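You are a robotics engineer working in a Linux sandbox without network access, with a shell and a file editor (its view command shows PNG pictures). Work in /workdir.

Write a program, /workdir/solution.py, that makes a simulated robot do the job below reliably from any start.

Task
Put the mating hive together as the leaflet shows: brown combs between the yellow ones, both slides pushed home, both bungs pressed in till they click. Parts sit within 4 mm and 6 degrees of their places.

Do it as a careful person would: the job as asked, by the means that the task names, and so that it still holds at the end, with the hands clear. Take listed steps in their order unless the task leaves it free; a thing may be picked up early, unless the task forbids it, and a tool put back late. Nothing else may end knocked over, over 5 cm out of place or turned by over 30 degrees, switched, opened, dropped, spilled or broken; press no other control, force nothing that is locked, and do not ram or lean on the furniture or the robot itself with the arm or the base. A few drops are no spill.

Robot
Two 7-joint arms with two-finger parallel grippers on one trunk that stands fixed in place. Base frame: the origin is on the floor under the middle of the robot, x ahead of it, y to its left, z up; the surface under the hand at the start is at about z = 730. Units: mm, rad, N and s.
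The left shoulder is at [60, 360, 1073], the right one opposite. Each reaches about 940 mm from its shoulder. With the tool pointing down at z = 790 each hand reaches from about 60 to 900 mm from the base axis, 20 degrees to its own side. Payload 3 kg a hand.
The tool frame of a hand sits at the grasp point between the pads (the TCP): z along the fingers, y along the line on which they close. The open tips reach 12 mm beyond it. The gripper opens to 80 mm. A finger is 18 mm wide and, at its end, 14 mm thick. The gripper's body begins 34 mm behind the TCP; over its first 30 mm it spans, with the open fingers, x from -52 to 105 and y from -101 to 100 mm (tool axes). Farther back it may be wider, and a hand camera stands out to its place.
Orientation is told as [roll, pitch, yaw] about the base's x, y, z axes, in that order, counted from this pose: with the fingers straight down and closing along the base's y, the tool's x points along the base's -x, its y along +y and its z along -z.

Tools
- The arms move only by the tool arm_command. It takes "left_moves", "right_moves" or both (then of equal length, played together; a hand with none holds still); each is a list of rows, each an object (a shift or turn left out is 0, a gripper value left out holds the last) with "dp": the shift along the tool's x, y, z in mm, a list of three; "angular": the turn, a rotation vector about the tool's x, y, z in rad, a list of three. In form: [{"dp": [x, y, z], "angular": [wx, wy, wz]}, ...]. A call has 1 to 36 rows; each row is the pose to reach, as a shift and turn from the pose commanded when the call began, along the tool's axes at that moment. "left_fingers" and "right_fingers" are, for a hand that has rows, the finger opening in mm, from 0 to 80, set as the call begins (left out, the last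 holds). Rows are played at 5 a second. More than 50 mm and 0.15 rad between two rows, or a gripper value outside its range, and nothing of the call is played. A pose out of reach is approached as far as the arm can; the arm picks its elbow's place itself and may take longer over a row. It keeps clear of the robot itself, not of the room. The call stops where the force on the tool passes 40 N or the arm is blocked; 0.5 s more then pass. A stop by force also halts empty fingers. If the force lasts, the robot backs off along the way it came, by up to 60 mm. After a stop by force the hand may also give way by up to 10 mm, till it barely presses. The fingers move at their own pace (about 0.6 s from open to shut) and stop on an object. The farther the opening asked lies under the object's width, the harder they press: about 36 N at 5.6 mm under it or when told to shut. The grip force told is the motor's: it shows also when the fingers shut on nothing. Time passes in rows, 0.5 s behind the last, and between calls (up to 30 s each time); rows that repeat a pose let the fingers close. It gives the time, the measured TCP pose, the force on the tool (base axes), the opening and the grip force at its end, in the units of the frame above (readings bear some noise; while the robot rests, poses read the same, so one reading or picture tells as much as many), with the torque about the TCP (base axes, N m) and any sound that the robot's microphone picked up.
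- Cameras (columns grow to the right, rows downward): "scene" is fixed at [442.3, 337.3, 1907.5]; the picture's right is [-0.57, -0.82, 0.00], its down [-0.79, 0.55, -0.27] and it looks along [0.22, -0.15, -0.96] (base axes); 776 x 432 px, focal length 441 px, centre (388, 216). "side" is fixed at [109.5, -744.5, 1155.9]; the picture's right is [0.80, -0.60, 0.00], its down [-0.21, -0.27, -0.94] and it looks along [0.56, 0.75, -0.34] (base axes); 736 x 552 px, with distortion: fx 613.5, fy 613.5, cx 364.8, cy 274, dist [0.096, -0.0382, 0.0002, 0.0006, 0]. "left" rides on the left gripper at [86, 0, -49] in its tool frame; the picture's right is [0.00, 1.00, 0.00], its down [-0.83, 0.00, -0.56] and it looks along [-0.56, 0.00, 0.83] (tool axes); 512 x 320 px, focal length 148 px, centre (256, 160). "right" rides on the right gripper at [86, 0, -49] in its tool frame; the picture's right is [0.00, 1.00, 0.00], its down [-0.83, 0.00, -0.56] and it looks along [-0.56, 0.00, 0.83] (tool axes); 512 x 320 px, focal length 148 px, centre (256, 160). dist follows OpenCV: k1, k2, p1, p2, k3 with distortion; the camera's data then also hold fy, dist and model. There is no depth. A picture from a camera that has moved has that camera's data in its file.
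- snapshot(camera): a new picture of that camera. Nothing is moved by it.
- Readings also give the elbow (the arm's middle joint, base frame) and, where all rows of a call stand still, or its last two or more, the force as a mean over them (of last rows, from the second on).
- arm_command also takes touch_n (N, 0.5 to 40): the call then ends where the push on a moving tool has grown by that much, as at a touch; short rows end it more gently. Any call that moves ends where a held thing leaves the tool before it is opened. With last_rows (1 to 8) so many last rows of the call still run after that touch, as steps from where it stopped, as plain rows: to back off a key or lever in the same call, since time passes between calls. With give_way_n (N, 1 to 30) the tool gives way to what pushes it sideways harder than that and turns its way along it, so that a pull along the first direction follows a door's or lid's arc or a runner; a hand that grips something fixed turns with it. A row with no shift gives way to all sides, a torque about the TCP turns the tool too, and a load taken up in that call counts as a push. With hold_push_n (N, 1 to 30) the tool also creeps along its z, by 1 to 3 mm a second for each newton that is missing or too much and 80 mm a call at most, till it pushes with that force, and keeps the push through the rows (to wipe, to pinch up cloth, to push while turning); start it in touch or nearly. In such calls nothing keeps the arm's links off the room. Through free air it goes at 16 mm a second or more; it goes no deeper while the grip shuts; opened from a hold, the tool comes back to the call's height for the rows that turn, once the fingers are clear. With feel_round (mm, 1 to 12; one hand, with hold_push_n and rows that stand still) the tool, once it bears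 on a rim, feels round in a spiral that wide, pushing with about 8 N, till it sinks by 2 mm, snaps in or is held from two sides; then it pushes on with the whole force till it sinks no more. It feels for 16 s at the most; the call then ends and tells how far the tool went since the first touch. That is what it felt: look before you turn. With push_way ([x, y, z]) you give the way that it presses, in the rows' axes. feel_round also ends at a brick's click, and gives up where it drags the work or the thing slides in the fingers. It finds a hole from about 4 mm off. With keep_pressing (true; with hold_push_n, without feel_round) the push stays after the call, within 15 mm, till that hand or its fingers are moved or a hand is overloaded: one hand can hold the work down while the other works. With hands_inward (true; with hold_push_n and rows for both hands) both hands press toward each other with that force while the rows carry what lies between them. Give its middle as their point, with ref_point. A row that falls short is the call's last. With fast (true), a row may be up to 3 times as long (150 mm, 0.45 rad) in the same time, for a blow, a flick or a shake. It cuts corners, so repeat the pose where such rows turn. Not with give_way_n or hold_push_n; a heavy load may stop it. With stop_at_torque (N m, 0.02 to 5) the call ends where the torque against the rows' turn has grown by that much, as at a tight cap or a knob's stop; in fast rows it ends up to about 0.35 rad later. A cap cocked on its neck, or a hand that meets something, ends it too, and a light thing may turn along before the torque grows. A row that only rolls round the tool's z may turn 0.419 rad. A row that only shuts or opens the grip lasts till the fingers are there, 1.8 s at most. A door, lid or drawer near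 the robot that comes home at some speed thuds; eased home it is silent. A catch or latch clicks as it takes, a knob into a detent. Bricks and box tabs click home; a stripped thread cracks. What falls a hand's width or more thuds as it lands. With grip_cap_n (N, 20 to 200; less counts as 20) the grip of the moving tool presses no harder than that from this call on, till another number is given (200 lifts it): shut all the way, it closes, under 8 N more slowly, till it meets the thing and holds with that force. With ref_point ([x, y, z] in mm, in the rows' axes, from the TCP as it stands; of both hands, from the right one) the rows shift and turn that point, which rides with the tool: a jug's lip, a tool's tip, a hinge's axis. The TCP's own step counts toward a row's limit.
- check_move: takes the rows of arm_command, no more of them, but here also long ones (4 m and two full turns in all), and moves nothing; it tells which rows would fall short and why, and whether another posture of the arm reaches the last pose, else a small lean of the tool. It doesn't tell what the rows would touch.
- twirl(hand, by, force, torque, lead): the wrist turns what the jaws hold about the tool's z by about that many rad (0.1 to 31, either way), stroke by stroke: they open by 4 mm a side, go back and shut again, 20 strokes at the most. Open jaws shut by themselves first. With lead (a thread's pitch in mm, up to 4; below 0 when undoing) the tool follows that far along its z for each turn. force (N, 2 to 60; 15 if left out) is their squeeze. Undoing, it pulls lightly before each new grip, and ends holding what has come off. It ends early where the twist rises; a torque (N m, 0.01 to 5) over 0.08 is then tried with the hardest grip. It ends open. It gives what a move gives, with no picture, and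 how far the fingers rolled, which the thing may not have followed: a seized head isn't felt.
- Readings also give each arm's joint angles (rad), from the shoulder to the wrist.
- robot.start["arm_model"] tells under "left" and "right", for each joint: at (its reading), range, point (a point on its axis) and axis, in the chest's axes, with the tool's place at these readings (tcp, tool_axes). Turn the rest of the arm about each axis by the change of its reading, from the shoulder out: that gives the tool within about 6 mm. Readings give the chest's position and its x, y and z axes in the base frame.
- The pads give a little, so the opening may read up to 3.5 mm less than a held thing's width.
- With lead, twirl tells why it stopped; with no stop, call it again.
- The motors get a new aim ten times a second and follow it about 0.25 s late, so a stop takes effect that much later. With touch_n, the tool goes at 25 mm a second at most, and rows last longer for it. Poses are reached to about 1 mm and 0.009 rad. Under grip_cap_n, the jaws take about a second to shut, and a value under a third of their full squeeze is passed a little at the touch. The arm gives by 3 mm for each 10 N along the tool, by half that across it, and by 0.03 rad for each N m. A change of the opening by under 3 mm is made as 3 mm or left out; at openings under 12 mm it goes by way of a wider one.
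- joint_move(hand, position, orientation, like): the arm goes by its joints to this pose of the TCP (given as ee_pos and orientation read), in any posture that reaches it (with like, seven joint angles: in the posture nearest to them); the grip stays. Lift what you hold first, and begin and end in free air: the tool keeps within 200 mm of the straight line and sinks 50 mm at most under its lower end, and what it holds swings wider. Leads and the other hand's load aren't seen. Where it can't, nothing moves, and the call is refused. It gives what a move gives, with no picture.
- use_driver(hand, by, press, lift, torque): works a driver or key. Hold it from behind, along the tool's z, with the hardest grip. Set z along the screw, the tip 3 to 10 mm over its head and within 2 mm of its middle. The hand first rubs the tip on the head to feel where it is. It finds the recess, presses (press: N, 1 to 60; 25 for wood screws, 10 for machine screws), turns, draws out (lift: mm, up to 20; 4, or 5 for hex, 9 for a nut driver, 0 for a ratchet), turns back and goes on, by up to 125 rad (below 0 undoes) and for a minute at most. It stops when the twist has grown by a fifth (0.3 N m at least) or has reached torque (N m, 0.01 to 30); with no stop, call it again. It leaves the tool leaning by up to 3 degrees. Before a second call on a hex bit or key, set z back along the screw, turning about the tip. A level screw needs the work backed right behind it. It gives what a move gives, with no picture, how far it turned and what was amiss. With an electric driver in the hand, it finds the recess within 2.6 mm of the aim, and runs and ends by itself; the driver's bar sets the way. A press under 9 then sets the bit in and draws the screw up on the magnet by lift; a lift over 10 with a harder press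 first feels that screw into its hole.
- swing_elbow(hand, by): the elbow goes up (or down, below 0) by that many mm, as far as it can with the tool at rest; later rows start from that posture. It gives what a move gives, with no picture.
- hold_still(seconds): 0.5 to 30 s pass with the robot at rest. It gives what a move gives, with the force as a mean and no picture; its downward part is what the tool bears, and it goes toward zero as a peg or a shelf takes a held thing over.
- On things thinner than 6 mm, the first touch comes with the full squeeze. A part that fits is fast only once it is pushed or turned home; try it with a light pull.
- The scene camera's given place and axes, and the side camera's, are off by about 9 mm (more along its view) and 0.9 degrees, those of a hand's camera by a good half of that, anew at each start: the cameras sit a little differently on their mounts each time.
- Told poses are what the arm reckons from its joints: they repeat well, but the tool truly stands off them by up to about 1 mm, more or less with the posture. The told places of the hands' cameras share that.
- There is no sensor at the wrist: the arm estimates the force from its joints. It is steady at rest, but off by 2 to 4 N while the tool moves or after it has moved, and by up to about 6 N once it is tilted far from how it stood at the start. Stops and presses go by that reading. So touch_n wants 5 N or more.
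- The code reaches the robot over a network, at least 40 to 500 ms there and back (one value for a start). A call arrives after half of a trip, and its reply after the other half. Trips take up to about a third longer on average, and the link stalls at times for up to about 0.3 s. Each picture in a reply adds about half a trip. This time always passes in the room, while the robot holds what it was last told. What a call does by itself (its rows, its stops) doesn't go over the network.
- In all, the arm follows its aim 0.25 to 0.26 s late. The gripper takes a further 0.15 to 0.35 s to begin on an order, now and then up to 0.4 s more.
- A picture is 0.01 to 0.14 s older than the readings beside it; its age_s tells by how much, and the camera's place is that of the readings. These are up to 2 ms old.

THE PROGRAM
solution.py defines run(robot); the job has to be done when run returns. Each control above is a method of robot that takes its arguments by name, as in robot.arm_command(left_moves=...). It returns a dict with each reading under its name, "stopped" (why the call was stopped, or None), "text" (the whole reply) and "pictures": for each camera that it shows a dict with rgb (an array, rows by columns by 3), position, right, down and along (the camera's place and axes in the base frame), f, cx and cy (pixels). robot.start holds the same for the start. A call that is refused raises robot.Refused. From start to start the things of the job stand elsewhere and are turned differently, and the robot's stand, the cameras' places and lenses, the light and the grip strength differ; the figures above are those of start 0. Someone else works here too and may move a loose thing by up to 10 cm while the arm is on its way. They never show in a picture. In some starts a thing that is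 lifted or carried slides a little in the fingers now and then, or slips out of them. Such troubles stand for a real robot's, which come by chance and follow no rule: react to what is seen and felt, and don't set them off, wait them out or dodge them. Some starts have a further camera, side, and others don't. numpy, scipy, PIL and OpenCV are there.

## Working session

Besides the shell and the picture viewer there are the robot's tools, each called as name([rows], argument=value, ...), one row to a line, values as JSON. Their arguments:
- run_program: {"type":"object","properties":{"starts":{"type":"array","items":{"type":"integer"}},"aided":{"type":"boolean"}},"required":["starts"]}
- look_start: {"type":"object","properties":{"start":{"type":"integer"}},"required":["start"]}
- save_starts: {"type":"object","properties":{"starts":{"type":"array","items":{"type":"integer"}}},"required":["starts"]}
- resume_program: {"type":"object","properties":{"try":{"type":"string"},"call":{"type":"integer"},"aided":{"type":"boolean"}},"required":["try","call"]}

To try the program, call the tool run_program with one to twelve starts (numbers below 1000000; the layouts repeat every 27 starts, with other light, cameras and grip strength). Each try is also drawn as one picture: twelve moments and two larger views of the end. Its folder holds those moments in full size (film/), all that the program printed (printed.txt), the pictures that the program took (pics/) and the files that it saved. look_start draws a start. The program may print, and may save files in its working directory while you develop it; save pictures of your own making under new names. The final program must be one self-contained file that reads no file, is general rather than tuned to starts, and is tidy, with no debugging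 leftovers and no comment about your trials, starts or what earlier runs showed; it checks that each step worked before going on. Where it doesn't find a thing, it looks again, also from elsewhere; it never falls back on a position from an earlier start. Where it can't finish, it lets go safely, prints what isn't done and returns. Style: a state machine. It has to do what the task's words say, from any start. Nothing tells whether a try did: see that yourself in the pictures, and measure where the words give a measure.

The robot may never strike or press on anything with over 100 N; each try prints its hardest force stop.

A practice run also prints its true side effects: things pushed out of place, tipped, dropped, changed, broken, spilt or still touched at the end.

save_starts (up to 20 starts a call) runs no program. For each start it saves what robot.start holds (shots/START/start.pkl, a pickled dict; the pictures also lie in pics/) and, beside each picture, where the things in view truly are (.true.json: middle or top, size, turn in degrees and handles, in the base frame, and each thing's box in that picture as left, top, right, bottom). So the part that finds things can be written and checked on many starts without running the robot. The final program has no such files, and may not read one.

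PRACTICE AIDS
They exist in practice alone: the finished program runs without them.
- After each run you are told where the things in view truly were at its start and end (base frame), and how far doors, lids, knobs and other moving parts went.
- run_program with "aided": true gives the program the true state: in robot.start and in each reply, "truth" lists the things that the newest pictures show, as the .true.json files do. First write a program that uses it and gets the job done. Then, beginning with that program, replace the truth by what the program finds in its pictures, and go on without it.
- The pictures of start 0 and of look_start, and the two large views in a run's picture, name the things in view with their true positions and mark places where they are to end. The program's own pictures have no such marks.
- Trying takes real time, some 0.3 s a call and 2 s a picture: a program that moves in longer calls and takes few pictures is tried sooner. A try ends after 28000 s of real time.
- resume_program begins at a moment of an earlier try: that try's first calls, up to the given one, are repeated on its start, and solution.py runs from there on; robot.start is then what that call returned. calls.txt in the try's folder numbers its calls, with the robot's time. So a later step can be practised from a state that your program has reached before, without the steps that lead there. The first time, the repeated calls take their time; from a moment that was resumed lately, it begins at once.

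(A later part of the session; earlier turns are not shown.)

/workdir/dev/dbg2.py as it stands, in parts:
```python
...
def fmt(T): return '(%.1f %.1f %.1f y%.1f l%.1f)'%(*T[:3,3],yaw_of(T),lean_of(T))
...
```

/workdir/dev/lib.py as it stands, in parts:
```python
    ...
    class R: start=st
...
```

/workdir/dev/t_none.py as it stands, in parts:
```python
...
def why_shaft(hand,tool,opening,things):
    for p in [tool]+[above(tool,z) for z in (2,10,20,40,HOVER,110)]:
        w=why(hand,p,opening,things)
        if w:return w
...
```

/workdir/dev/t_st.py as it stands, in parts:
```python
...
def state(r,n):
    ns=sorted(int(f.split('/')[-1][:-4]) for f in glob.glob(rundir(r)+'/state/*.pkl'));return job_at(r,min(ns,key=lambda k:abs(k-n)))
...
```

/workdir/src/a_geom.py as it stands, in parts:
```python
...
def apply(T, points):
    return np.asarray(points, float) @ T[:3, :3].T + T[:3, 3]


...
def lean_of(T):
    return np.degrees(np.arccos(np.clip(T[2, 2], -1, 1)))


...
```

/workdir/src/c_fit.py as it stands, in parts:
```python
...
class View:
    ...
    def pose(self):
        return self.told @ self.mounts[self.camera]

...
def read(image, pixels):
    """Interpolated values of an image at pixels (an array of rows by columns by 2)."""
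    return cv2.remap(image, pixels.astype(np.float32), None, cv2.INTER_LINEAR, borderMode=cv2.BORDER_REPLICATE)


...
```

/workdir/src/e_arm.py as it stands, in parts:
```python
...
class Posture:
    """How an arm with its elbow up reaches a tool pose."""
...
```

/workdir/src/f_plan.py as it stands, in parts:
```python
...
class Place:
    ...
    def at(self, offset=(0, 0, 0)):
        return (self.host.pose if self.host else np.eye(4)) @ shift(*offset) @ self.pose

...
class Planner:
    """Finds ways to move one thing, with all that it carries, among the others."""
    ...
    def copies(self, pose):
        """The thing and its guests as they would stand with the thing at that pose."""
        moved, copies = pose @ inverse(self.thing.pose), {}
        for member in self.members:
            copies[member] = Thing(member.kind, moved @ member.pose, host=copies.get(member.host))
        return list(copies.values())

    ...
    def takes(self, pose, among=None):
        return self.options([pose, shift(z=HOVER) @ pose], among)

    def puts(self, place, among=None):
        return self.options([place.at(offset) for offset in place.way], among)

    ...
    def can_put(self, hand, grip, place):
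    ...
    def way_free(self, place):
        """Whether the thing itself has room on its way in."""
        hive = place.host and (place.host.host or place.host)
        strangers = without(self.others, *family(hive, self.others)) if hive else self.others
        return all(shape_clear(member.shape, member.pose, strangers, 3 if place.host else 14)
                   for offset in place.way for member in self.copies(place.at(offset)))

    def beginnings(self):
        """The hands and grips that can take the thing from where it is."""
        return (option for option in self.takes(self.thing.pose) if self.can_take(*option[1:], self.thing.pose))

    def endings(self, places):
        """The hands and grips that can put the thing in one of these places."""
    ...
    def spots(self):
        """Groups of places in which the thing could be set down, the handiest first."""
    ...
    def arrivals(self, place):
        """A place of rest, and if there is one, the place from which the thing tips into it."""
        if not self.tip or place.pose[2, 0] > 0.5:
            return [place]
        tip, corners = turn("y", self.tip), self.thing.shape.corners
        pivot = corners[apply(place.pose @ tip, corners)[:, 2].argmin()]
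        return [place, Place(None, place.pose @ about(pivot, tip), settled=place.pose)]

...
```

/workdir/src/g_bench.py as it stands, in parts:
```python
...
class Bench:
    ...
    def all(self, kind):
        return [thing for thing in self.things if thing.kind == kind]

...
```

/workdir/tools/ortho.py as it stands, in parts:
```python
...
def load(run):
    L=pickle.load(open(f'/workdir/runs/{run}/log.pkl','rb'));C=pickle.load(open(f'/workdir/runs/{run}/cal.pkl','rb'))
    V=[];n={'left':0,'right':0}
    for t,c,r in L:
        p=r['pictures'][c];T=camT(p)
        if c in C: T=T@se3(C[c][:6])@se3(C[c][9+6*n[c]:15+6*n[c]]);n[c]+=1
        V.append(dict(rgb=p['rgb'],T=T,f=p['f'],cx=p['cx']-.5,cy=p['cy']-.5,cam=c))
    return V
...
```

```bash
cd /workdir && dev/lg 032_start78 310 90 | cut -c1-180; OMP_NUM_THREADS=1 python dev/t_st.py 032_start79 484 | cut -c1-600
```

```text
CHOOSE [yellow frame by the entrance] #310 648s cpu70
PLAN [yellow frame by the entrance] #310 648s cpu70
   plan foundation left (917.2 249.2 741.3 y147.9 l85.0) -> (612.8 -79.5 779.6 y30.0 l82.4) grip [ -8. -66.  87.] tilt 60
APPROACH [yellow frame by the entrance] #310 648s cpu75
     #311 669s l 26r {fingers: 26.0} [828.9, 313.6, 837.0] F[-1.2, -0.4, 0.1] op25.7  
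   see v[312, 313] foundation m0.77 w0.58 n104 g1.1 d[ 1.2 -3.4 -1.2] 0.9deg err[-0.5 -3.2 -1. ] yaw140/137 tilt86
GRIP [yellow frame by the entrance] #313 669s cpu75
     #314 672s l 6r  [830.0, 308.8, 793.8] F[-1.3, 0.1, 1.1] op25.7  
   see v[315] foundation m0.72 w0.57 n99 g0.9 d[0.  0.  0.6] 0.4deg err[-0.4 -3.2 -0.4] yaw143/137 tilt86
     #316 676s l 15r {touch_n: 9} [830.0, 307.5, 760.2] F[-0.8, 1.3, 1.6] op25.7  
     #317 678s l 4r {fingers: 0.0} [830.0, 307.5, 760.3] F[-1.0, 1.3, 1.9] op8.9  
CARRY [yellow frame by the entrance] #317 678s cpu75
     #318 680s l 8r  [829.8, 307.0, 782.4] F[-3.0, 0.5, 0.9] op8.9  
     #319 688s l 36r  [565.9, -16.3, 940.8] F[-3.4, 3.5, -1.1] op8.9  
     #320 690s l 5r  [566.7, -15.7, 866.8] F[-2.4, 4.1, -1.8] op8.9  
INSERT [yellow frame by the entrance] #320 690s cpu75
   see v[321, 322] foundation(held) m0.62 w0.48 n70 g0.7 d[ 2.6 -0.3 -0.7] 1.1deg err[0.6 0.  0.5] yaw29/30 tilt83
     #323 693s l 4r {touch_n: 10} [566.9, -16.6, 860.5] F[-2.4, 4.3, -1.6] op8.9  
     #324 695s l 10r {touch_n: 7} [566.4, -16.6, 854.1] F[-3.0, 4.7, 2.0] op8.9  
RELEASE [yellow frame by the entrance] #324 695s cpu75
     #325 697s l 4r {fingers: 26.0} [566.6, -16.9, 853.1] F[-2.4, 4.4, 2.0] op26.1  
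     #326 700s l 8r  [552.2, -26.7, 908.0] F[-2.3, 3.3, -3.5] op26.1  
CHECK [yellow frame by the entrance] #326 700s cpu75
   see v[327, 328] foundation m0.57 w0.46 n113 g1.2 d[-0.1 -0.3 -0. ] 0.0deg err[-0.1  0.7  0.7] yaw30/30 tilt82
PLAN [yellow frame by the entrance] #328 700s cpu75
   plan foundation right (612.7 -79.8 779.6 y30.0 l82.4) -> (732.9 82.5 758.9 y-90.1 l0.0) grip [  0.   0. 101.] tilt 28
APPROACH [yellow frame by the entrance] #328 700s cpu75
     #330 714s r 27r {fingers: 28.0} [555.3, 20.9, 874.6] F[-0.9, -2.0, 0.5] op27.4  
   see v[331, 332] foundation m0.74 w0.54 n95 g1.2 d[-0.1 -0.2  0. ] 0.1deg err[-0.3  0.5  0.7] yaw30/30 tilt82
GRIP [yellow frame by the entrance] #332 714s cpu76
     #333 716s r 6r  [555.0, 21.0, 832.7] F[-0.2, -1.9, -0.6] op27.4  
   see v[334] foundation m0.75 w0.53 n86 g0.8 d[ 0.1 -0.3 -0. ] 0.1deg err[-0.2  0.1  0.7] yaw30/30 tilt82
     #335 722s r 19r {touch_n: 9} [562.8, 6.4, 793.4] F[-0.5, -1.9, -0.5] op27.4  
     #336 724s r 4r {fingers: 0.0} [562.8, 6.4, 793.5] F[-0.4, -1.7, -0.5] op14.9  
CARRY [yellow frame by the entrance] #336 724s cpu76
     #337 726s r 8r  [562.8, 6.3, 815.6] F[0.0, -3.0, -1.5] op14.9  
     #338 734s r 36r  [731.6, 83.1, 967.3] F[0.3, -1.4, -0.1] op14.9  
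     #339 735s r 1r  [731.5, 82.8, 968.6] F[0.7, -1.6, -0.2] op14.9  
INSERT [yellow frame by the entrance] #339 735s cpu76
   see v[340, 341] foundation(held) m0.65 w0.45 n133 g0.5 d[0.9 0.4 1.4] 1.0deg err[-1.   0.2 -1.1] yaw-89/-90 tilt1
   see v[340, 341] body m0.71 w0.67 n411 g1.1 d[-1.7 -0.2  0.1] 0.1deg err[ 0.2 -0.4  0.5] yaw-90/-90 tilt0
     #342 741s r 22r {touch_n: 9} [732.0, 82.6, 879.8] F[0.0, -2.4, -0.6] op14.9  
     #343 742s r 2r {touch_n: 9} [732.0, 82.6, 879.6] F[-0.1, -2.4, -0.6] op14.9  
   see v[344, 345] foundation(held) m0.67 w0.50 n57 g0.4 d[ 0.  0. -0.] 0.0deg err[-1.4  0.7 -1.1] yaw-90/-90 tilt0
   see v[344, 345] body m0.67 w0.59 n350 g0.5 d[-0.4 -0.8 -0. ] 0.1deg err[-0.3 -1.3  0.5] yaw-90/-90 tilt0
     #346 744s r 2r {touch_n: 9} [732.0, 80.8, 879.8] F[0.3, -2.4, -0.8] op14.9  
   see v[347, 348] foundation(held) m0.70 w0.51 n56 g0.4 d[-0. -0.  0.] 0.0deg err[-1.4  0.9 -0.9] yaw-90/-90 tilt0
   see v[347, 348] body m0.67 w0.59 n349 g0.5 d[-0.1 -0.2  0. ] 0.1deg err[-0.4 -1.5  0.5] yaw-90/-90 tilt0
     #349 748s r 8r {touch_n: 8} [731.9, 81.2, 873.7] F[0.5, -2.4, 0.0] op14.9  
   see v[350, 351] foundation(held) m0.64 w0.46 n50 g0.4 d[ 0. -0.  0.] 0.0deg err[-1.7  0.6 -2. ] yaw-90/-91 tilt0
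   see v[350, 351] body m0.65 w0.58 n339 g0.5 d[-0.1  0.1  0. ] 0.0deg err[-0.5 -1.4  0.5] yaw-90/-90 tilt0
     #352 750s r 2r {touch_n: 7} [732.0, 81.1, 872.9] F[-0.1, -1.8, 0.8] op14.9  
RELEASE [yellow frame by the entrance] #352 750s cpu76
     #353 752s r 4r {fingers: 20.0} [732.0, 81.0, 872.8] F[0.1, -1.8, 0.5] op19.8  
     #354 754s r 7r  [728.6, 80.9, 924.2] F[-0.5, -2.4, -0.2] op19.8  
CHECK [yellow frame by the entrance] #354 754s cpu76
   see v[355, 356] body m0.72 w0.67 n462 g0.7 d[ 0.4  0.7 -0. ] 0.2deg err[-0.1 -0.7  0.5] yaw-90/-90 tilt0
   see v[355, 356] foundation m0.80 w0.53 n95 g0.7 d[ 0.  -0.3 -0.1] 0.3deg err[-1.8 -0.2 -0.1] yaw-90/-90 tilt0
   miss foundation out -0.1 aside 0.5 deg 0.3 True
   miss foundation out -0.1 aside 0.5 deg 0.3 True
CHOOSE [yellow frame by the entrance] #356 754s cpu77
REVIEW [yellow frame by the entrance] #356 754s cpu77
   see v[358, 359] body m0.71 w0.67 n597 g1.2 d[ 0.3  0.1 -0. ] 0.1deg err[ 0.2 -0.5  0.5] yaw-90/-90 tilt0
   see v[358, 359] floor m0.78 w0.62 n180 g1.9 d[0.1 0.  0.6] 2.6deg err[ 0.7 -0.2  0.9] yaw-90/-90 tilt0
   miss floor out -0.6 aside 1.6 deg 2.6 True
   see v[358, 359] body m0.71 w0.67 n597 g1.2 d[ 0.  0. -0.] 0.0deg err[ 0.2 -0.5  0.5] yaw-90/-90 tilt0
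   see v[358, 359] gate m0.77 w0.50 n25 g1.7 d[0.5 0.1 0.1] 0.1deg err[-0.  -0.3 -1.4] yaw-90/-90 tilt1
   miss gate out 0.1 aside 0.5 deg 0.1 True
   see v[358, 359] body m0.71 w0.67 n597 g1.2 d[ 0.  0. -0.] 0.0deg err[ 0.2 -0.5  0.5] yaw-90/-90 tilt0
   see v[358, 359] grid m0.54 w0.46 n71 g1.2 d[ 0.8 -0.8  0.2] 1.7deg err[ 0.9 -1.6 -0.8] yaw-88/-90 tilt0
   miss grid out 0.2 aside 0.4 deg 1.7 True
   see v[358, 359] body m0.71 w0.67 n597 g1.2 d[ 0. -0. -0.] 0.0deg err[ 0.2 -0.5  0.5] yaw-90/-90 tilt0
   see v[358, 359] feeder m0.72 w0.61 n154 g1.4 d[-0.2 -1.2  0.6] 0.7deg err[-0.2  0.1 -0.2] yaw90/90 tilt0
   miss feeder out 0.6 aside 1.7 deg 0.7 True
   see v[358, 359] body m0.71 w0.67 n597 g1.2 d[ 0. -0. -0.] 0.0deg err[ 0.2 -0.5  0.5] yaw-90/-90 tilt0
   see v[358, 359] comb m0.70 w0.55 n101 g1.4 d[-0.2  0.1 -0. ] 0.7deg err[-1.   0.3 -0.1] yaw-89/-90 tilt0
   miss comb out -0.0 aside 0.2 deg 0.7 True
   see v[358, 359] body m0.71 w0.67 n597 g1.2 d[ 0.  0. -0.] 0.0deg err[ 0.2 -0.5  0.5] yaw-90/-90 tilt0
   see v[358, 359] comb m0.72 w0.55 n92 g1.4 d[-0.9 -0.9 -0.1] 0.3deg err[-0.6  0.4 -0.2] yaw-90/-90 tilt0
   miss comb out -0.1 aside 1.2 deg 0.3 True
   see v[358, 359] body m0.71 w0.67 n597 g1.2 d[ 0. -0.  0.] 0.0deg err[ 0.2 -0.5  0.5] yaw-90/-90 tilt0
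   see v[358, 359] comb m0.73 w0.56 n91 g1.3 d[ 0.2 -0.6  0.5] 0.3deg err[0.4 0.7 0.5] yaw-90/-90 tilt0
   miss comb out 0.5 aside 0.5 deg 0.3 True
   see v[358, 359] body m0.71 w0.67 n597 g1.2 d[-0.  0. -0.] 0.0deg err[ 0.2 -0.5  0.5] yaw-90/-90 tilt0
   see v[358, 359] foundation m0.78 w0.63 n104 g1.3 d[ 0.2 -0.1  0.1] 0.4deg err[-0.6  0.2  0.1] yaw89/-90 tilt0
   miss foundation out 0.1 aside 0.3 deg 0.4 True
   see v[358, 359] body m0.71 w0.67 n597 g1.2 d[ 0. -0.  0.] 0.0deg err[ 0.2 -0.5  0.5] yaw-90/-90 tilt0
   see v[358, 359] foundation m0.74 w0.53 n98 g1.3 d[-0.2 -0.3 -0.4] 0.3deg err[-1.8 -0.  -0.4] yaw-90/-90 tilt0
   miss foundation out -0.4 aside 0.1 deg 0.3 True
CHOOSE [yellow frame by the entrance] #359 757s cpu79
== bung (622.4 -400.6 746.1 y-26.0 l92.3) [ 612. -398.  746.] x-axis [  0.  -0. -10.] y [ -2. -10.   0.] z [-10.   2.  -0.] False
[('block', array([ 653., -221.]))]
  takes Counter()
  takes Counter({None: 6, 'arm': 1})
  begin [('r', 33.6, 12, 105), ('r', 33.6, 27, 120), ('r', 33.6, 12, 105), ('r', 33.6, 27, 120), ('r', 33.6, 2, 90), ('r', 33.6, 2, 90)]
  rests 36 Counter()
   endings [('l', 33.6, 0), ('r', 33.6, 0), ('r', 33.6, 14), ('l', 33.6, 14), ('r', 33.6, 28), ('l', 33.6, 28), ('r', 33.6, 42), ('l', 33.6, 42), ('l', 33.6, 14), ('r', 33.6, 14), ('l', 33.6, 48), ('r', 33.6, 48), ('l', 33.6, 14), ('r', 33.6, 14), ('r', 33.6, 28), ('l', 33.6, 28), ('l', 33.6, 28), ('r', 33.6, 28), ('l', 33.6, 0), ('r', 33.6, 0), ('r', 33.6, 14), ('r', 33.6, 28), ('l', 33.6, 42), ('r', 33.6, 42), ('r', 33.6, 48), ('l', 33.6, 48), ('l', 33.6, 14), ('l', 33.6, 28), ('r', 33.6, 28), ('l', 33.6, 28), ('l', 33.6, 0), ('r', 33.6, 0), ('r', 33.6, 14), ('r', 33.6, 28), ('r', 33.6, 42),
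   mid 60 Counter()
```

```bash
cd /workdir && dev/lg 032_start78 359 40 | grep -v "^   see\|^   miss" | cut -c1-330; grep -n "left_joint\|joint angles" runs/032_start78/calls.txt | head -3; sed -n 366,372p runs/032_start78/calls.txt | cut -c1-300
```

```text
CHOOSE [yellow frame by the entrance] #359 757s cpu79
PLAN [crown board] #359 757s cpu79
   plan crown left (826.5 362.1 730.0 y91.1 l0.0) -> (731.2 -21.2 855.0 y89.9 l0.0) grip [ 0.  0. 21.] tilt 0
APPROACH [crown board] #359 757s cpu79
     #361 770s l 20r {fingers: 40.0} [826.7, 361.3, 820.4] F[-2.4, 0.0, 1.0] op39.9  q2.7,-2.3
GRIP [crown board] #363 770s cpu79
     #364 772s l 6r  [826.4, 361.0, 778.7] F[-1.0, 1.8, 2.0] op39.9  q2.7,-2.3
     #366 776s l 13r {touch_n: 9} [827.0, 361.5, 750.5] F[-1.6, 0.9, 0.4] op39.9  q2.7,-2.3
     #367 778s l 4r {fingers: 0.0} [826.9, 361.5, 750.7] F[-2.7, 1.1, 0.8] op15.8  q2.7,-2.3
CARRY [crown board] #367 778s cpu79
     #368 781s l 8r  [827.0, 361.5, 772.5] F[-2.1, -1.0, -0.6] op15.8  q2.7,-2.3
     #369 785s l 24r  [751.0, 58.7, 894.9] F[-3.2, -0.1, 0.3] op15.8 [left hand out of reach, approached as far as the arm can: row 19 (row 19: joint 1 at its end (1 is at the shoulder); short by 9.0 
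crown board: the left arm stopped: out of reach
RECOVER [crown board] #369 785s cpu79
   TRUE [(crown, [751.0, 60.0, 888.0], -90.0, 0)]
     #371 787s l 4r {fingers: 0.0} [750.8, 59.2, 895.3] F[-2.0, 0.1, 0.8] op15.8  q2.9,-1.6
     #372 790s l 8r  [750.6, 60.0, 918.0] F[-2.3, 0.8, -1.5] op15.8  q2.9,-1.6
     #373 791s l 11r  [751.4, 62.2, 931.8] F[-2.7, 1.1, -0.6] op15.8 [left hand out of reach, approached as far as the arm can: row 3 (row 3: joint 1 at its end (1 is at the shoulder); short by 14.0 m
crown board: the left arm stopped: out of reach
RECOVER [crown board] #373 791s cpu79
   TRUE [(crown, [751.0, 63.0, 924.0], -90.0, 0)]
     #375 793s l 4r {fingers: 0.0} [751.3, 62.1, 931.7] F[-2.7, 1.0, -0.5] op15.8  q2.9,-1.6
     #376 795s l 8r  [751.0, 63.7, 946.5] F[-2.1, 1.0, -0.1] op15.8 [left hand out of reach, approached as far as the arm can: row 5 (row 5: joint 1 at its end (1 is at the shoulder); short by 3.0 mm 
crown board: the left arm stopped: out of reach
RECOVER [crown board] #376 795s cpu79
   TRUE [(crown, [751.0, 65.0, 938.0], -90.0, 0)]
     #378 797s l 4r {fingers: 0.0} [751.0, 63.6, 946.4] F[-2.0, 1.0, 0.0] op15.8  q2.9,-1.6
     #379 798s l 8r  [752.0, 64.5, 956.7] F[-1.5, 0.3, -0.6] op15.8 [left hand out of reach, approached as far as the arm can: row 4 (row 4: joint 1 at its end (1 is at the shoulder); short by 3.0 mm 
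crown board: the left arm stopped: out of reach
RECOVER [crown board] #379 798s cpu79
   TRUE [(crown, [752.0, 65.0, 949.0], -90.0, 0)]
     #381 800s l 4r {fingers: 0.0} [752.2, 64.6, 956.5] F[-1.6, 0.2, -0.6] op15.8  q2.9,-1.6
     #382 802s l 8r  [751.8, 66.0, 966.6] F[-3.2, 0.4, -0.9] op15.8 [left hand out of reach, approached as far as the arm can: row 4 (row 4: joint 1 at its end (1 is at the shoulder); short by 4.0 mm 
crown board: the left arm stopped: out of reach
RECOVER [crown board] #382 802s cpu79
   TRUE [(crown, [752.0, 67.0, 959.0], -90.0, 0)]
     #384 804s l 4r {fingers: 0.0} [751.8, 66.2, 966.6] F[-3.3, 0.4, -1.0] op15.8  q2.9,-1.6
     #385 805s l 8r  [752.3, 68.1, 976.1] F[-2.8, 0.5, -0.4] op15.8 [left hand out of reach, approached as far as the arm can: row 4 (row 4: joint 1 at its end (1 is at the shoulder); short by 4.0 mm 
366 776.2 s arm_command
367 778.2 s arm_command
368 780.6 s arm_command
369 785.4 s arm_command
370 785.7 s snapshot
371 787.3 s arm_command
372 789.7 s arm_command
```

```bash
cd /workdir && awk '/^[A-Z]+ \[/{split($0,a,"#");split(a[2],b," ");if(b[1]>=310)p=1} p' runs/032_start78/log.txt | grep "#[0-9]* [0-9]*s l\|NOTE" | sed "s/{[^}]*}//" | cut -c1-120 | head -40; grep -c NOTE runs/032*/log.txt; grep -h " q[-0-9]" runs/032*/log.txt | sed 's/.* q//' | tr ',' ' ' | awk '{a=$1<0?-$1:$1; h[int(a*4)/4]++} END{for(k in h)print k,h[k]}' | sort -n; python - <<'E'
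import pickle
st=pickle.load(open('/workdir/shots/0/start.pkl','rb'))
for h in('left','right'):print([j['range'] for j in st['arm_model'][h]['joints']] if 'joints' in st['arm_model'][h] else st['arm_model'][h])
E
```

```text
     #311 669s l 26r  [828.9, 313.6, 837.0] F[-1.2, -0.4, 0.1] op25.7  
     #314 672s l 6r  [830.0, 308.8, 793.8] F[-1.3, 0.1, 1.1] op25.7  
     #316 676s l 15r  [830.0, 307.5, 760.2] F[-0.8, 1.3, 1.6] op25.7  
     #317 678s l 4r  [830.0, 307.5, 760.3] F[-1.0, 1.3, 1.9] op8.9  
     #318 680s l 8r  [829.8, 307.0, 782.4] F[-3.0, 0.5, 0.9] op8.9  
     #319 688s l 36r  [565.9, -16.3, 940.8] F[-3.4, 3.5, -1.1] op8.9  
     #320 690s l 5r  [566.7, -15.7, 866.8] F[-2.4, 4.1, -1.8] op8.9  
     #323 693s l 4r  [566.9, -16.6, 860.5] F[-2.4, 4.3, -1.6] op8.9  
     #324 695s l 10r  [566.4, -16.6, 854.1] F[-3.0, 4.7, 2.0] op8.9  
     #325 697s l 4r  [566.6, -16.9, 853.1] F[-2.4, 4.4, 2.0] op26.1  
     #326 700s l 8r  [552.2, -26.7, 908.0] F[-2.3, 3.3, -3.5] op26.1  
     #329 708s l 30r  [490.7, 400.9, 1058.9] F[-1.4, -0.7, 1.0] op79.9  
     #361 770s l 20r  [826.7, 361.3, 820.4] F[-2.4, 0.0, 1.0] op39.9  q2.7,-2.3
     #364 772s l 6r  [826.4, 361.0, 778.7] F[-1.0, 1.8, 2.0] op39.9  q2.7,-2.3
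     #366 776s l 13r  [827.0, 361.5, 750.5] F[-1.6, 0.9, 0.4] op39.9  q2.7,-2.3
     #367 778s l 4r  [826.9, 361.5, 750.7] F[-2.7, 1.1, 0.8] op15.8  q2.7,-2.3
     #368 781s l 8r  [827.0, 361.5, 772.5] F[-2.1, -1.0, -0.6] op15.8  q2.7,-2.3
     #369 785s l 24r  [751.0, 58.7, 894.9] F[-3.2, -0.1, 0.3] op15.8 ['left hand out of reach, approached as far as the 
     #371 787s l 4r  [750.8, 59.2, 895.3] F[-2.0, 0.1, 0.8] op15.8  q2.9,-1.6
     #372 790s l 8r  [750.6, 60.0, 918.0] F[-2.3, 0.8, -1.5] op15.8  q2.9,-1.6
     #373 791s l 11r  [751.4, 62.2, 931.8] F[-2.7, 1.1, -0.6] op15.8 ['left hand out of reach, approached as far as the 
     #375 793s l 4r  [751.3, 62.1, 931.7] F[-2.7, 1.0, -0.5] op15.8  q2.9,-1.6
     #376 795s l 8r  [751.0, 63.7, 946.5] F[-2.1, 1.0, -0.1] op15.8 ['left hand out of reach, approached as far as the a
     #378 797s l 4r  [751.0, 63.6, 946.4] F[-2.0, 1.0, 0.0] op15.8  q2.9,-1.6
     #379 798s l 8r  [752.0, 64.5, 956.7] F[-1.5, 0.3, -0.6] op15.8 ['left hand out of reach, approached as far as the a
     #381 800s l 4r  [752.2, 64.6, 956.5] F[-1.6, 0.2, -0.6] op15.8  q2.9,-1.6
     #382 802s l 8r  [751.8, 66.0, 966.6] F[-3.2, 0.4, -0.9] op15.8 ['left hand out of reach, approached as far as the a
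     #384 804s l 4r  [751.8, 66.2, 966.6] F[-3.3, 0.4, -1.0] op15.8  q2.9,-1.6
     #385 805s l 8r  [752.3, 68.1, 976.1] F[-2.8, 0.5, -0.4] op15.8 ['left hand out of reach, approached as far as the a
     #387 807s l 4r  [752.3, 68.1, 976.0] F[-2.7, 0.6, -0.3] op15.8  q2.9,-1.6
     #388 809s l 8r  [753.0, 70.1, 985.1] F[-2.3, 1.0, -2.2] op15.8 ['left hand out of reach, approached as far as the a
     #390 811s l 4r  [753.0, 70.0, 985.1] F[-2.3, 1.1, -2.2] op15.8  q2.9,-1.5
     #391 812s l 8r  [753.6, 71.5, 993.9] F[-2.4, 1.7, -1.8] op15.8 ['left hand out of reach, approached as far as the a
     #393 814s l 4r  [753.7, 71.6, 993.9] F[-2.4, 1.9, -1.8] op15.8  q2.9,-1.6
     #394 816s l 8r  [753.8, 74.2, 1002.9] F[-1.5, 1.9, -1.7] op15.8 ['left hand out of reach, approached as far as the 
     #396 818s l 4r  [753.8, 74.0, 1002.8] F[-1.5, 1.9, -1.8] op15.8  q2.9,-1.5
     #397 820s l 8r  [754.0, 75.5, 1012.9] F[-2.3, 1.3, -0.7] op15.8 ['left hand out of reach, approached as far as the 
     #399 821s l 4r  [754.2, 75.6, 1013.3] F[-2.8, 0.6, -0.8] op15.8  q2.9,-1.6
     #400 823s l 8r  [754.1, 76.8, 1018.6] F[-2.6, 1.3, -0.6] op15.8 ['left hand out of reach, approached as far as the 
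     #402 825s l 4r  [754.2, 76.8, 1018.7] F[-2.6, 1.3, -0.7] op15.8  q2.9,-1.6
runs/032_start74/log.txt:4
runs/032_start76/log.txt:1
runs/032_start77/log.txt:1
runs/032_start78/log.txt:2
runs/032_start79/log.txt:2
runs/032_start80/log.txt:0
runs/032_start81/log.txt:2
runs/032_start83/log.txt:0
runs/032_start85/log.txt:0
runs/032_start87/log.txt:0
runs/032_start89/log.txt:0
runs/032_start91/log.txt:0
0 32
0.25 18
0.5 18
0.75 11
1 21
1.25 5
1.5 17
1.75 26
2 19
2.25 5
2.5 5
2.75 28
{'at': [0.25237, -0.16755, 0.08535, 2.2136, 0.01798, 1.09624, 0.32777], 'range': [[-2.86234, 2.86234], [-1.72788, 1.72788], [-2.86234, 2.86234], [0.10472, 3.03687], [-2.86234, 2.86234], [-0.57596, 3.12414], [-3.64774, 2.07694]], 'point': [[60.0, 360.0, 0.0], [60.0, 360.0, 0.0], [9.0, 373.1, 311.6], [85.7, 346.1, 325.3], [444.1, 222.3, 222.7], [444.1, 222.3, 222.7], [527.2, 193.8, 115.6]], 'axis': [[0.0, 0.0, -1.0], [0.2496, 0.9683, 0.0], [0.1614, -0.0416, -0.986], [0.3301, 0.9438, 0.0142], [-0.8412, 0.2873, 0.4581], [0.3224, 0.9466, -0.0018], [0.0019, 0.0013, 1.0]], 'slides': [False, False, False, False, False, False, False], 'tcp': [527.0, 193.7, 15.6], 'tool_axes': [[-1.0, 0.0004, 0.0019], [0.0004, 1.0, -0.0013], [-0.0019, -0.0013, -1.0]]}
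{'at': [0.21991, 0.24749, 0.07627, 1.71496, -0.0192, 1.17932, 0.29967], 'range': [[-2.86234, 2.86234], [-1.72788, 1.72788], [-2.86234, 2.86234], [0.10472, 3.03687], [-2.86234, 2.86234], [-0.57596, 3.12414], [-3.64774, 2.07694]], 'point': [[60.0, -360.0, 0.0], [60.0, -360.0, 0.0], [135.5, -343.1, 306.4], [212.0, -319.6, 286.2], [581.5, -206.4, 216.2], [581.5, -206.4, 216.2], [665.6, -180.1, 109.3]], 'axis': [[0.0, 0.0, 1.0], [-0.2181, 0.9759, 0.0], [0.239, 0.0534, 0.9696], [-0.2897, 0.9569, 0.0187], [0.8829, 0.2747, -0.3809], [-0.2967, 0.955, 0.0009], [0.0004, 0.001, -1.0]], 'slides': [False, False, False, False, False, False, False], 'tcp': [665.6, -180.0, 9.3], 'tool_axes': [[-1.0, -0.0015, -0.0004], [-0.0015, 1.0, 0.001], [0.0004, 0.001, -1.0]]}
```

```bash
cd /workdir && cat > dev/x8.py <<'E'
__name__='x';exec(open('/workdir/dev/t_st.py').read())
J=state('032_start79',484);t=[b for b in J.bench.all('bung') if not b.host][0];R=Planner(t,J.bench.things,True)
for g in R.grips:
    T=t.pose@g.pose
    if abs(T[2,1])<.2 and T[2,2]<-.3:
        p=Posture('right',T);print(int(180-lean_of(g.pose)),int(180-lean_of(T)),T[:3,2]*10,'low %.1f'%(apply(t.pose,g.corners)[:,2].min()-730),'st%d bend%d roll%d tw%d'%(p.stretch,p.bend,p.roll,p.twist),p.feasible,Posture('left',T).feasible)
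E
OMP_NUM_THREADS=1 python dev/x8.py; dev/sd 032_start83 | tail -5
```

```text
28 64 [ 9. -2. -4.] low -12.6 st422 bend55 roll166 tw-2 False False
28 64 [ 9. -2. -4.] low -55.2 st422 bend55 roll166 tw-182 False False
42 50 [ 7. -2. -6.] low 2.0 st459 bend32 roll164 tw-6 False False
42 50 [ 7. -2. -6.] low -31.3 st459 bend32 roll164 tw-186 False False
48 44 [ 7. -2. -7.] low 1.9 st476 bend23 roll163 tw-9 False False
48 44 [ 7. -2. -7.] low -21.1 st476 bend23 roll163 tw-189 False False
62 30 [ 5. -1. -9.] low 2.5 st482 bend10 roll174 tw-66 False False
62 30 [ 5. -1. -9.] low 2.5 st482 bend10 roll174 tw113 False False
75 17 [  3.  -1. -10.] low 3.6 st430 bend7 roll152 tw-166 False False
75 17 [  3.  -1. -10.] low 3.6 st430 bend7 roll152 tw13 False False
90 2 [  0.  -0. -10.] low 6.0 st476 bend18 roll2 tw-168 True False
90 2 [  0.  -0. -10.] low 6.0 st476 bend18 roll2 tw11 True False
105 12 [ -2.   0. -10.] low 4.5 st527 bend41 roll2 tw-173 True False
105 12 [ -2.   0. -10.] low 4.5 st527 bend41 roll2 tw6 True False
120 27 [-5.  1. -9.] low 3.0 st584 bend63 roll3 tw-174 True False
120 27 [-5.  1. -9.] low 3.0 st584 bend63 roll3 tw5 True False
133 40 [-6.  1. -8.] low -14.2 st635 bend83 roll4 tw-174 True False
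133 40 [-6.  1. -8.] low 2.4 st635 bend83 roll4 tw5 True False
#437    TRUE [(bung, [621.0, -485.0, 747.0], 30.0, 93), (bung, [730.0, 67.0, 866.0], 48.0, 0)]
#442    fallen v[445, 448, 450, 452] bung (612.9 -476.9 747.5 y129.5 l95.6) m0.59 w0.52 p0.49 err[-0.3  0.2 -0.6] yaw129/30 tilt93 False
#442    fallen v[455, 457, 459, 461] bung (613.4 -476.3 747.6 y116.7 l93.8) m0.62 w0.56 p0.97 err[-0.3  0.2 -0.1] yaw116/30 tilt93 True
#461    plan bung right (613.4 -476.3 747.6 y116.7 l93.8) -> (590.0 -319.5 733.4 y90.0 l17.0) grip [-2.  0. 18.] tilt 25
#479    plan bung right (589.1 -322.1 730.0 y90.3 l0.0) -> (730.4 -92.7 855.4 y90.1 l0.4) grip [ 0.  0. 25.] tilt 15
```

```bash
cd /workdir && cat > dev/x8.py <<'E'
__name__='x';exec(open('/workdir/dev/t_st.py').read())
J=state('032_start79',484);t=[b for b in J.bench.all('bung') if not b.host][0];R=Planner(t,J.bench.things,True);P=Planner(t,J.bench.things)
places=J.step.places(J.bench.all('crown')[0])
rests=[p for r in itertools.islice(P.rests(places),36) for p in R.arrivals(r)];B=list(R.beginnings())
E=list(R.endings(rests[:24]));print(Counter((h,int(180-lean_of(g.pose))) for c,h,g in E))
for group in itertools.islice(R.spots(),3):
  for pl in group:
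    if lean_of(pl.pose)>45:
        T=R.takes(pl.at(),E);print(fmt(pl.pose),len(R.puts(pl,B)),R.way_free(pl),[(round(c,1),h[0],int(180-lean_of(g.pose)),why_shaft(h,pl.at()@g.pose,g.opening,R.others+R.copies(pl.at()))) for c,h,g in T[:4]])
E
OMP_NUM_THREADS=1 python dev/x8.py | cut -c1-250
```

```text
Counter({('right', 14): 21, ('left', 14): 20, ('right', 28): 18, ('left', 28): 17, ('left', 0): 7, ('right', 0): 6, ('right', 42): 6, ('left', 42): 6, ('left', 48): 6, ('right', 48): 6})
(578.8 0.0 746.8 y0.0 l90.0) 4 True []
(580.3 -5.6 746.8 y30.0 l90.0) 2 True []
(584.4 -9.7 746.8 y60.0 l90.0) 2 True []
(590.0 -11.2 746.8 y90.0 l90.0) 5 True []
(595.6 -9.7 746.8 y120.0 l90.0) 6 True []
(599.7 -5.6 746.8 y150.0 l90.0) 6 True []
(601.2 -0.0 746.8 y180.0 l90.0) 6 True []
(599.7 5.6 746.8 y-150.0 l90.0) 6 True []
(595.6 9.7 746.8 y-120.0 l90.0) 3 True []
(590.0 11.2 746.8 y-90.0 l90.0) 3 True []
(584.4 9.7 746.8 y-60.0 l90.0) 4 True []
(580.3 5.6 746.8 y-30.0 l90.0) 5 True []
(578.8 -40.0 746.8 y0.0 l90.0) 4 True []
(580.3 -45.6 746.8 y30.0 l90.0) 2 True []
(584.4 -49.7 746.8 y60.0 l90.0) 2 True []
(590.0 -51.2 746.8 y90.0 l90.0) 5 True []
(595.6 -49.7 746.8 y120.0 l90.0) 6 True []
(599.7 -45.6 746.8 y150.0 l90.0) 6 True []
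(601.2 -40.0 746.8 y180.0 l90.0) 6 True []
(599.7 -34.4 746.8 y-150.0 l90.0) 6 True []
(595.6 -30.3 746.8 y-120.0 l90.0) 3 True []
(590.0 -28.8 746.8 y-90.0 l90.0) 3 True []
(584.4 -30.3 746.8 y-60.0 l90.0) 4 True []
(580.3 -34.4 746.8 y-30.0 l90.0) 5 True []
(578.8 40.0 746.8 y0.0 l90.0) 6 True []
(580.3 34.4 746.8 y30.0 l90.0) 4 True []
(584.4 30.3 746.8 y60.0 l90.0) 2 True []
(590.0 28.8 746.8 y90.0 l90.0) 5 True []
(595.6 30.3 746.8 y120.0 l90.0) 6 True []
(599.7 34.4 746.8 y150.0 l90.0) 6 True []
(601.2 40.0 746.8 y180.0 l90.0) 6 True []
(599.7 45.6 746.8 y-150.0 l90.0) 6 True []
(595.6 49.7 746.8 y-120.0 l90.0) 3 True []
(590.0 51.2 746.8 y-90.0 l90.0) 3 True []
(584.4 49.7 746.8 y-60.0 l90.0) 4 True []
(580.3 45.6 746.8 y-30.0 l90.0) 5 True []
```

```bash
cd /workdir && cat >> dev/x8.py <<'E'
for pl in rests[:24]:print(fmt(pl.pose),R.way_free(pl),Counter((h[0],int(180.1-lean_of(g.pose))) for c,h,g in R.puts(pl) if lean_of(g.pose)<140 and R.can_put(h,g,pl)))
E
OMP_NUM_THREADS=1 python dev/x8.py | tail -24 | cut -c1-250
```

```text
(590.0 0.0 730.0 y90.0 l0.0) True Counter({('r', 42): 1, ('l', 42): 1, ('l', 48): 1, ('r', 48): 1})
(590.0 0.5 733.4 y90.0 l17.0) True Counter()
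(590.0 0.0 730.0 y120.0 l0.0) True Counter({('l', 42): 1, ('r', 42): 1, ('r', 48): 1, ('l', 48): 1})
(589.7 0.4 733.4 y120.0 l17.0) True Counter()
(590.0 0.0 730.0 y150.0 l0.0) True Counter({('r', 42): 1, ('l', 42): 1, ('r', 48): 1, ('l', 48): 1})
(589.6 0.3 733.4 y150.0 l17.0) True Counter()
(590.0 0.0 730.0 y180.0 l0.0) True Counter({('r', 42): 1, ('l', 42): 1, ('l', 48): 1, ('r', 48): 1})
(589.5 0.0 733.4 y180.0 l17.0) True Counter()
(590.0 0.0 730.0 y-150.0 l0.0) True Counter({('l', 42): 1, ('r', 42): 1, ('l', 48): 1, ('r', 48): 1})
(589.6 -0.3 733.4 y-150.0 l17.0) True Counter()
(590.0 0.0 730.0 y-60.0 l0.0) True Counter({('r', 42): 1, ('l', 42): 1, ('l', 48): 1, ('r', 48): 1})
(590.3 -0.4 733.4 y-60.0 l17.0) True Counter()
(590.0 -40.0 730.0 y90.0 l0.0) True Counter({('l', 42): 1, ('l', 48): 1, ('r', 42): 1, ('r', 48): 1})
(590.0 -39.5 733.4 y90.0 l17.0) True Counter()
(590.0 -40.0 730.0 y120.0 l0.0) True Counter({('l', 42): 1, ('l', 48): 1, ('r', 42): 1, ('r', 48): 1})
(589.7 -39.6 733.4 y120.0 l17.0) True Counter()
(590.0 -40.0 730.0 y150.0 l0.0) True Counter({('l', 42): 1, ('l', 48): 1, ('r', 42): 1, ('r', 48): 1})
(589.6 -39.7 733.4 y150.0 l17.0) True Counter()
(590.0 -40.0 730.0 y180.0 l0.0) True Counter({('l', 42): 1, ('l', 48): 1, ('r', 42): 1, ('r', 48): 1})
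(589.5 -40.0 733.4 y180.0 l17.0) True Counter()
(590.0 -40.0 730.0 y-60.0 l0.0) True Counter({('l', 42): 1, ('l', 48): 1, ('r', 42): 1, ('r', 48): 1})
(590.3 -40.4 733.4 y-60.0 l17.0) True Counter()
(590.0 40.0 730.0 y90.0 l0.0) True Counter({('r', 42): 1, ('r', 48): 1, ('l', 42): 1, ('l', 48): 1})
(590.0 40.5 733.4 y90.0 l17.0) True Counter()
```

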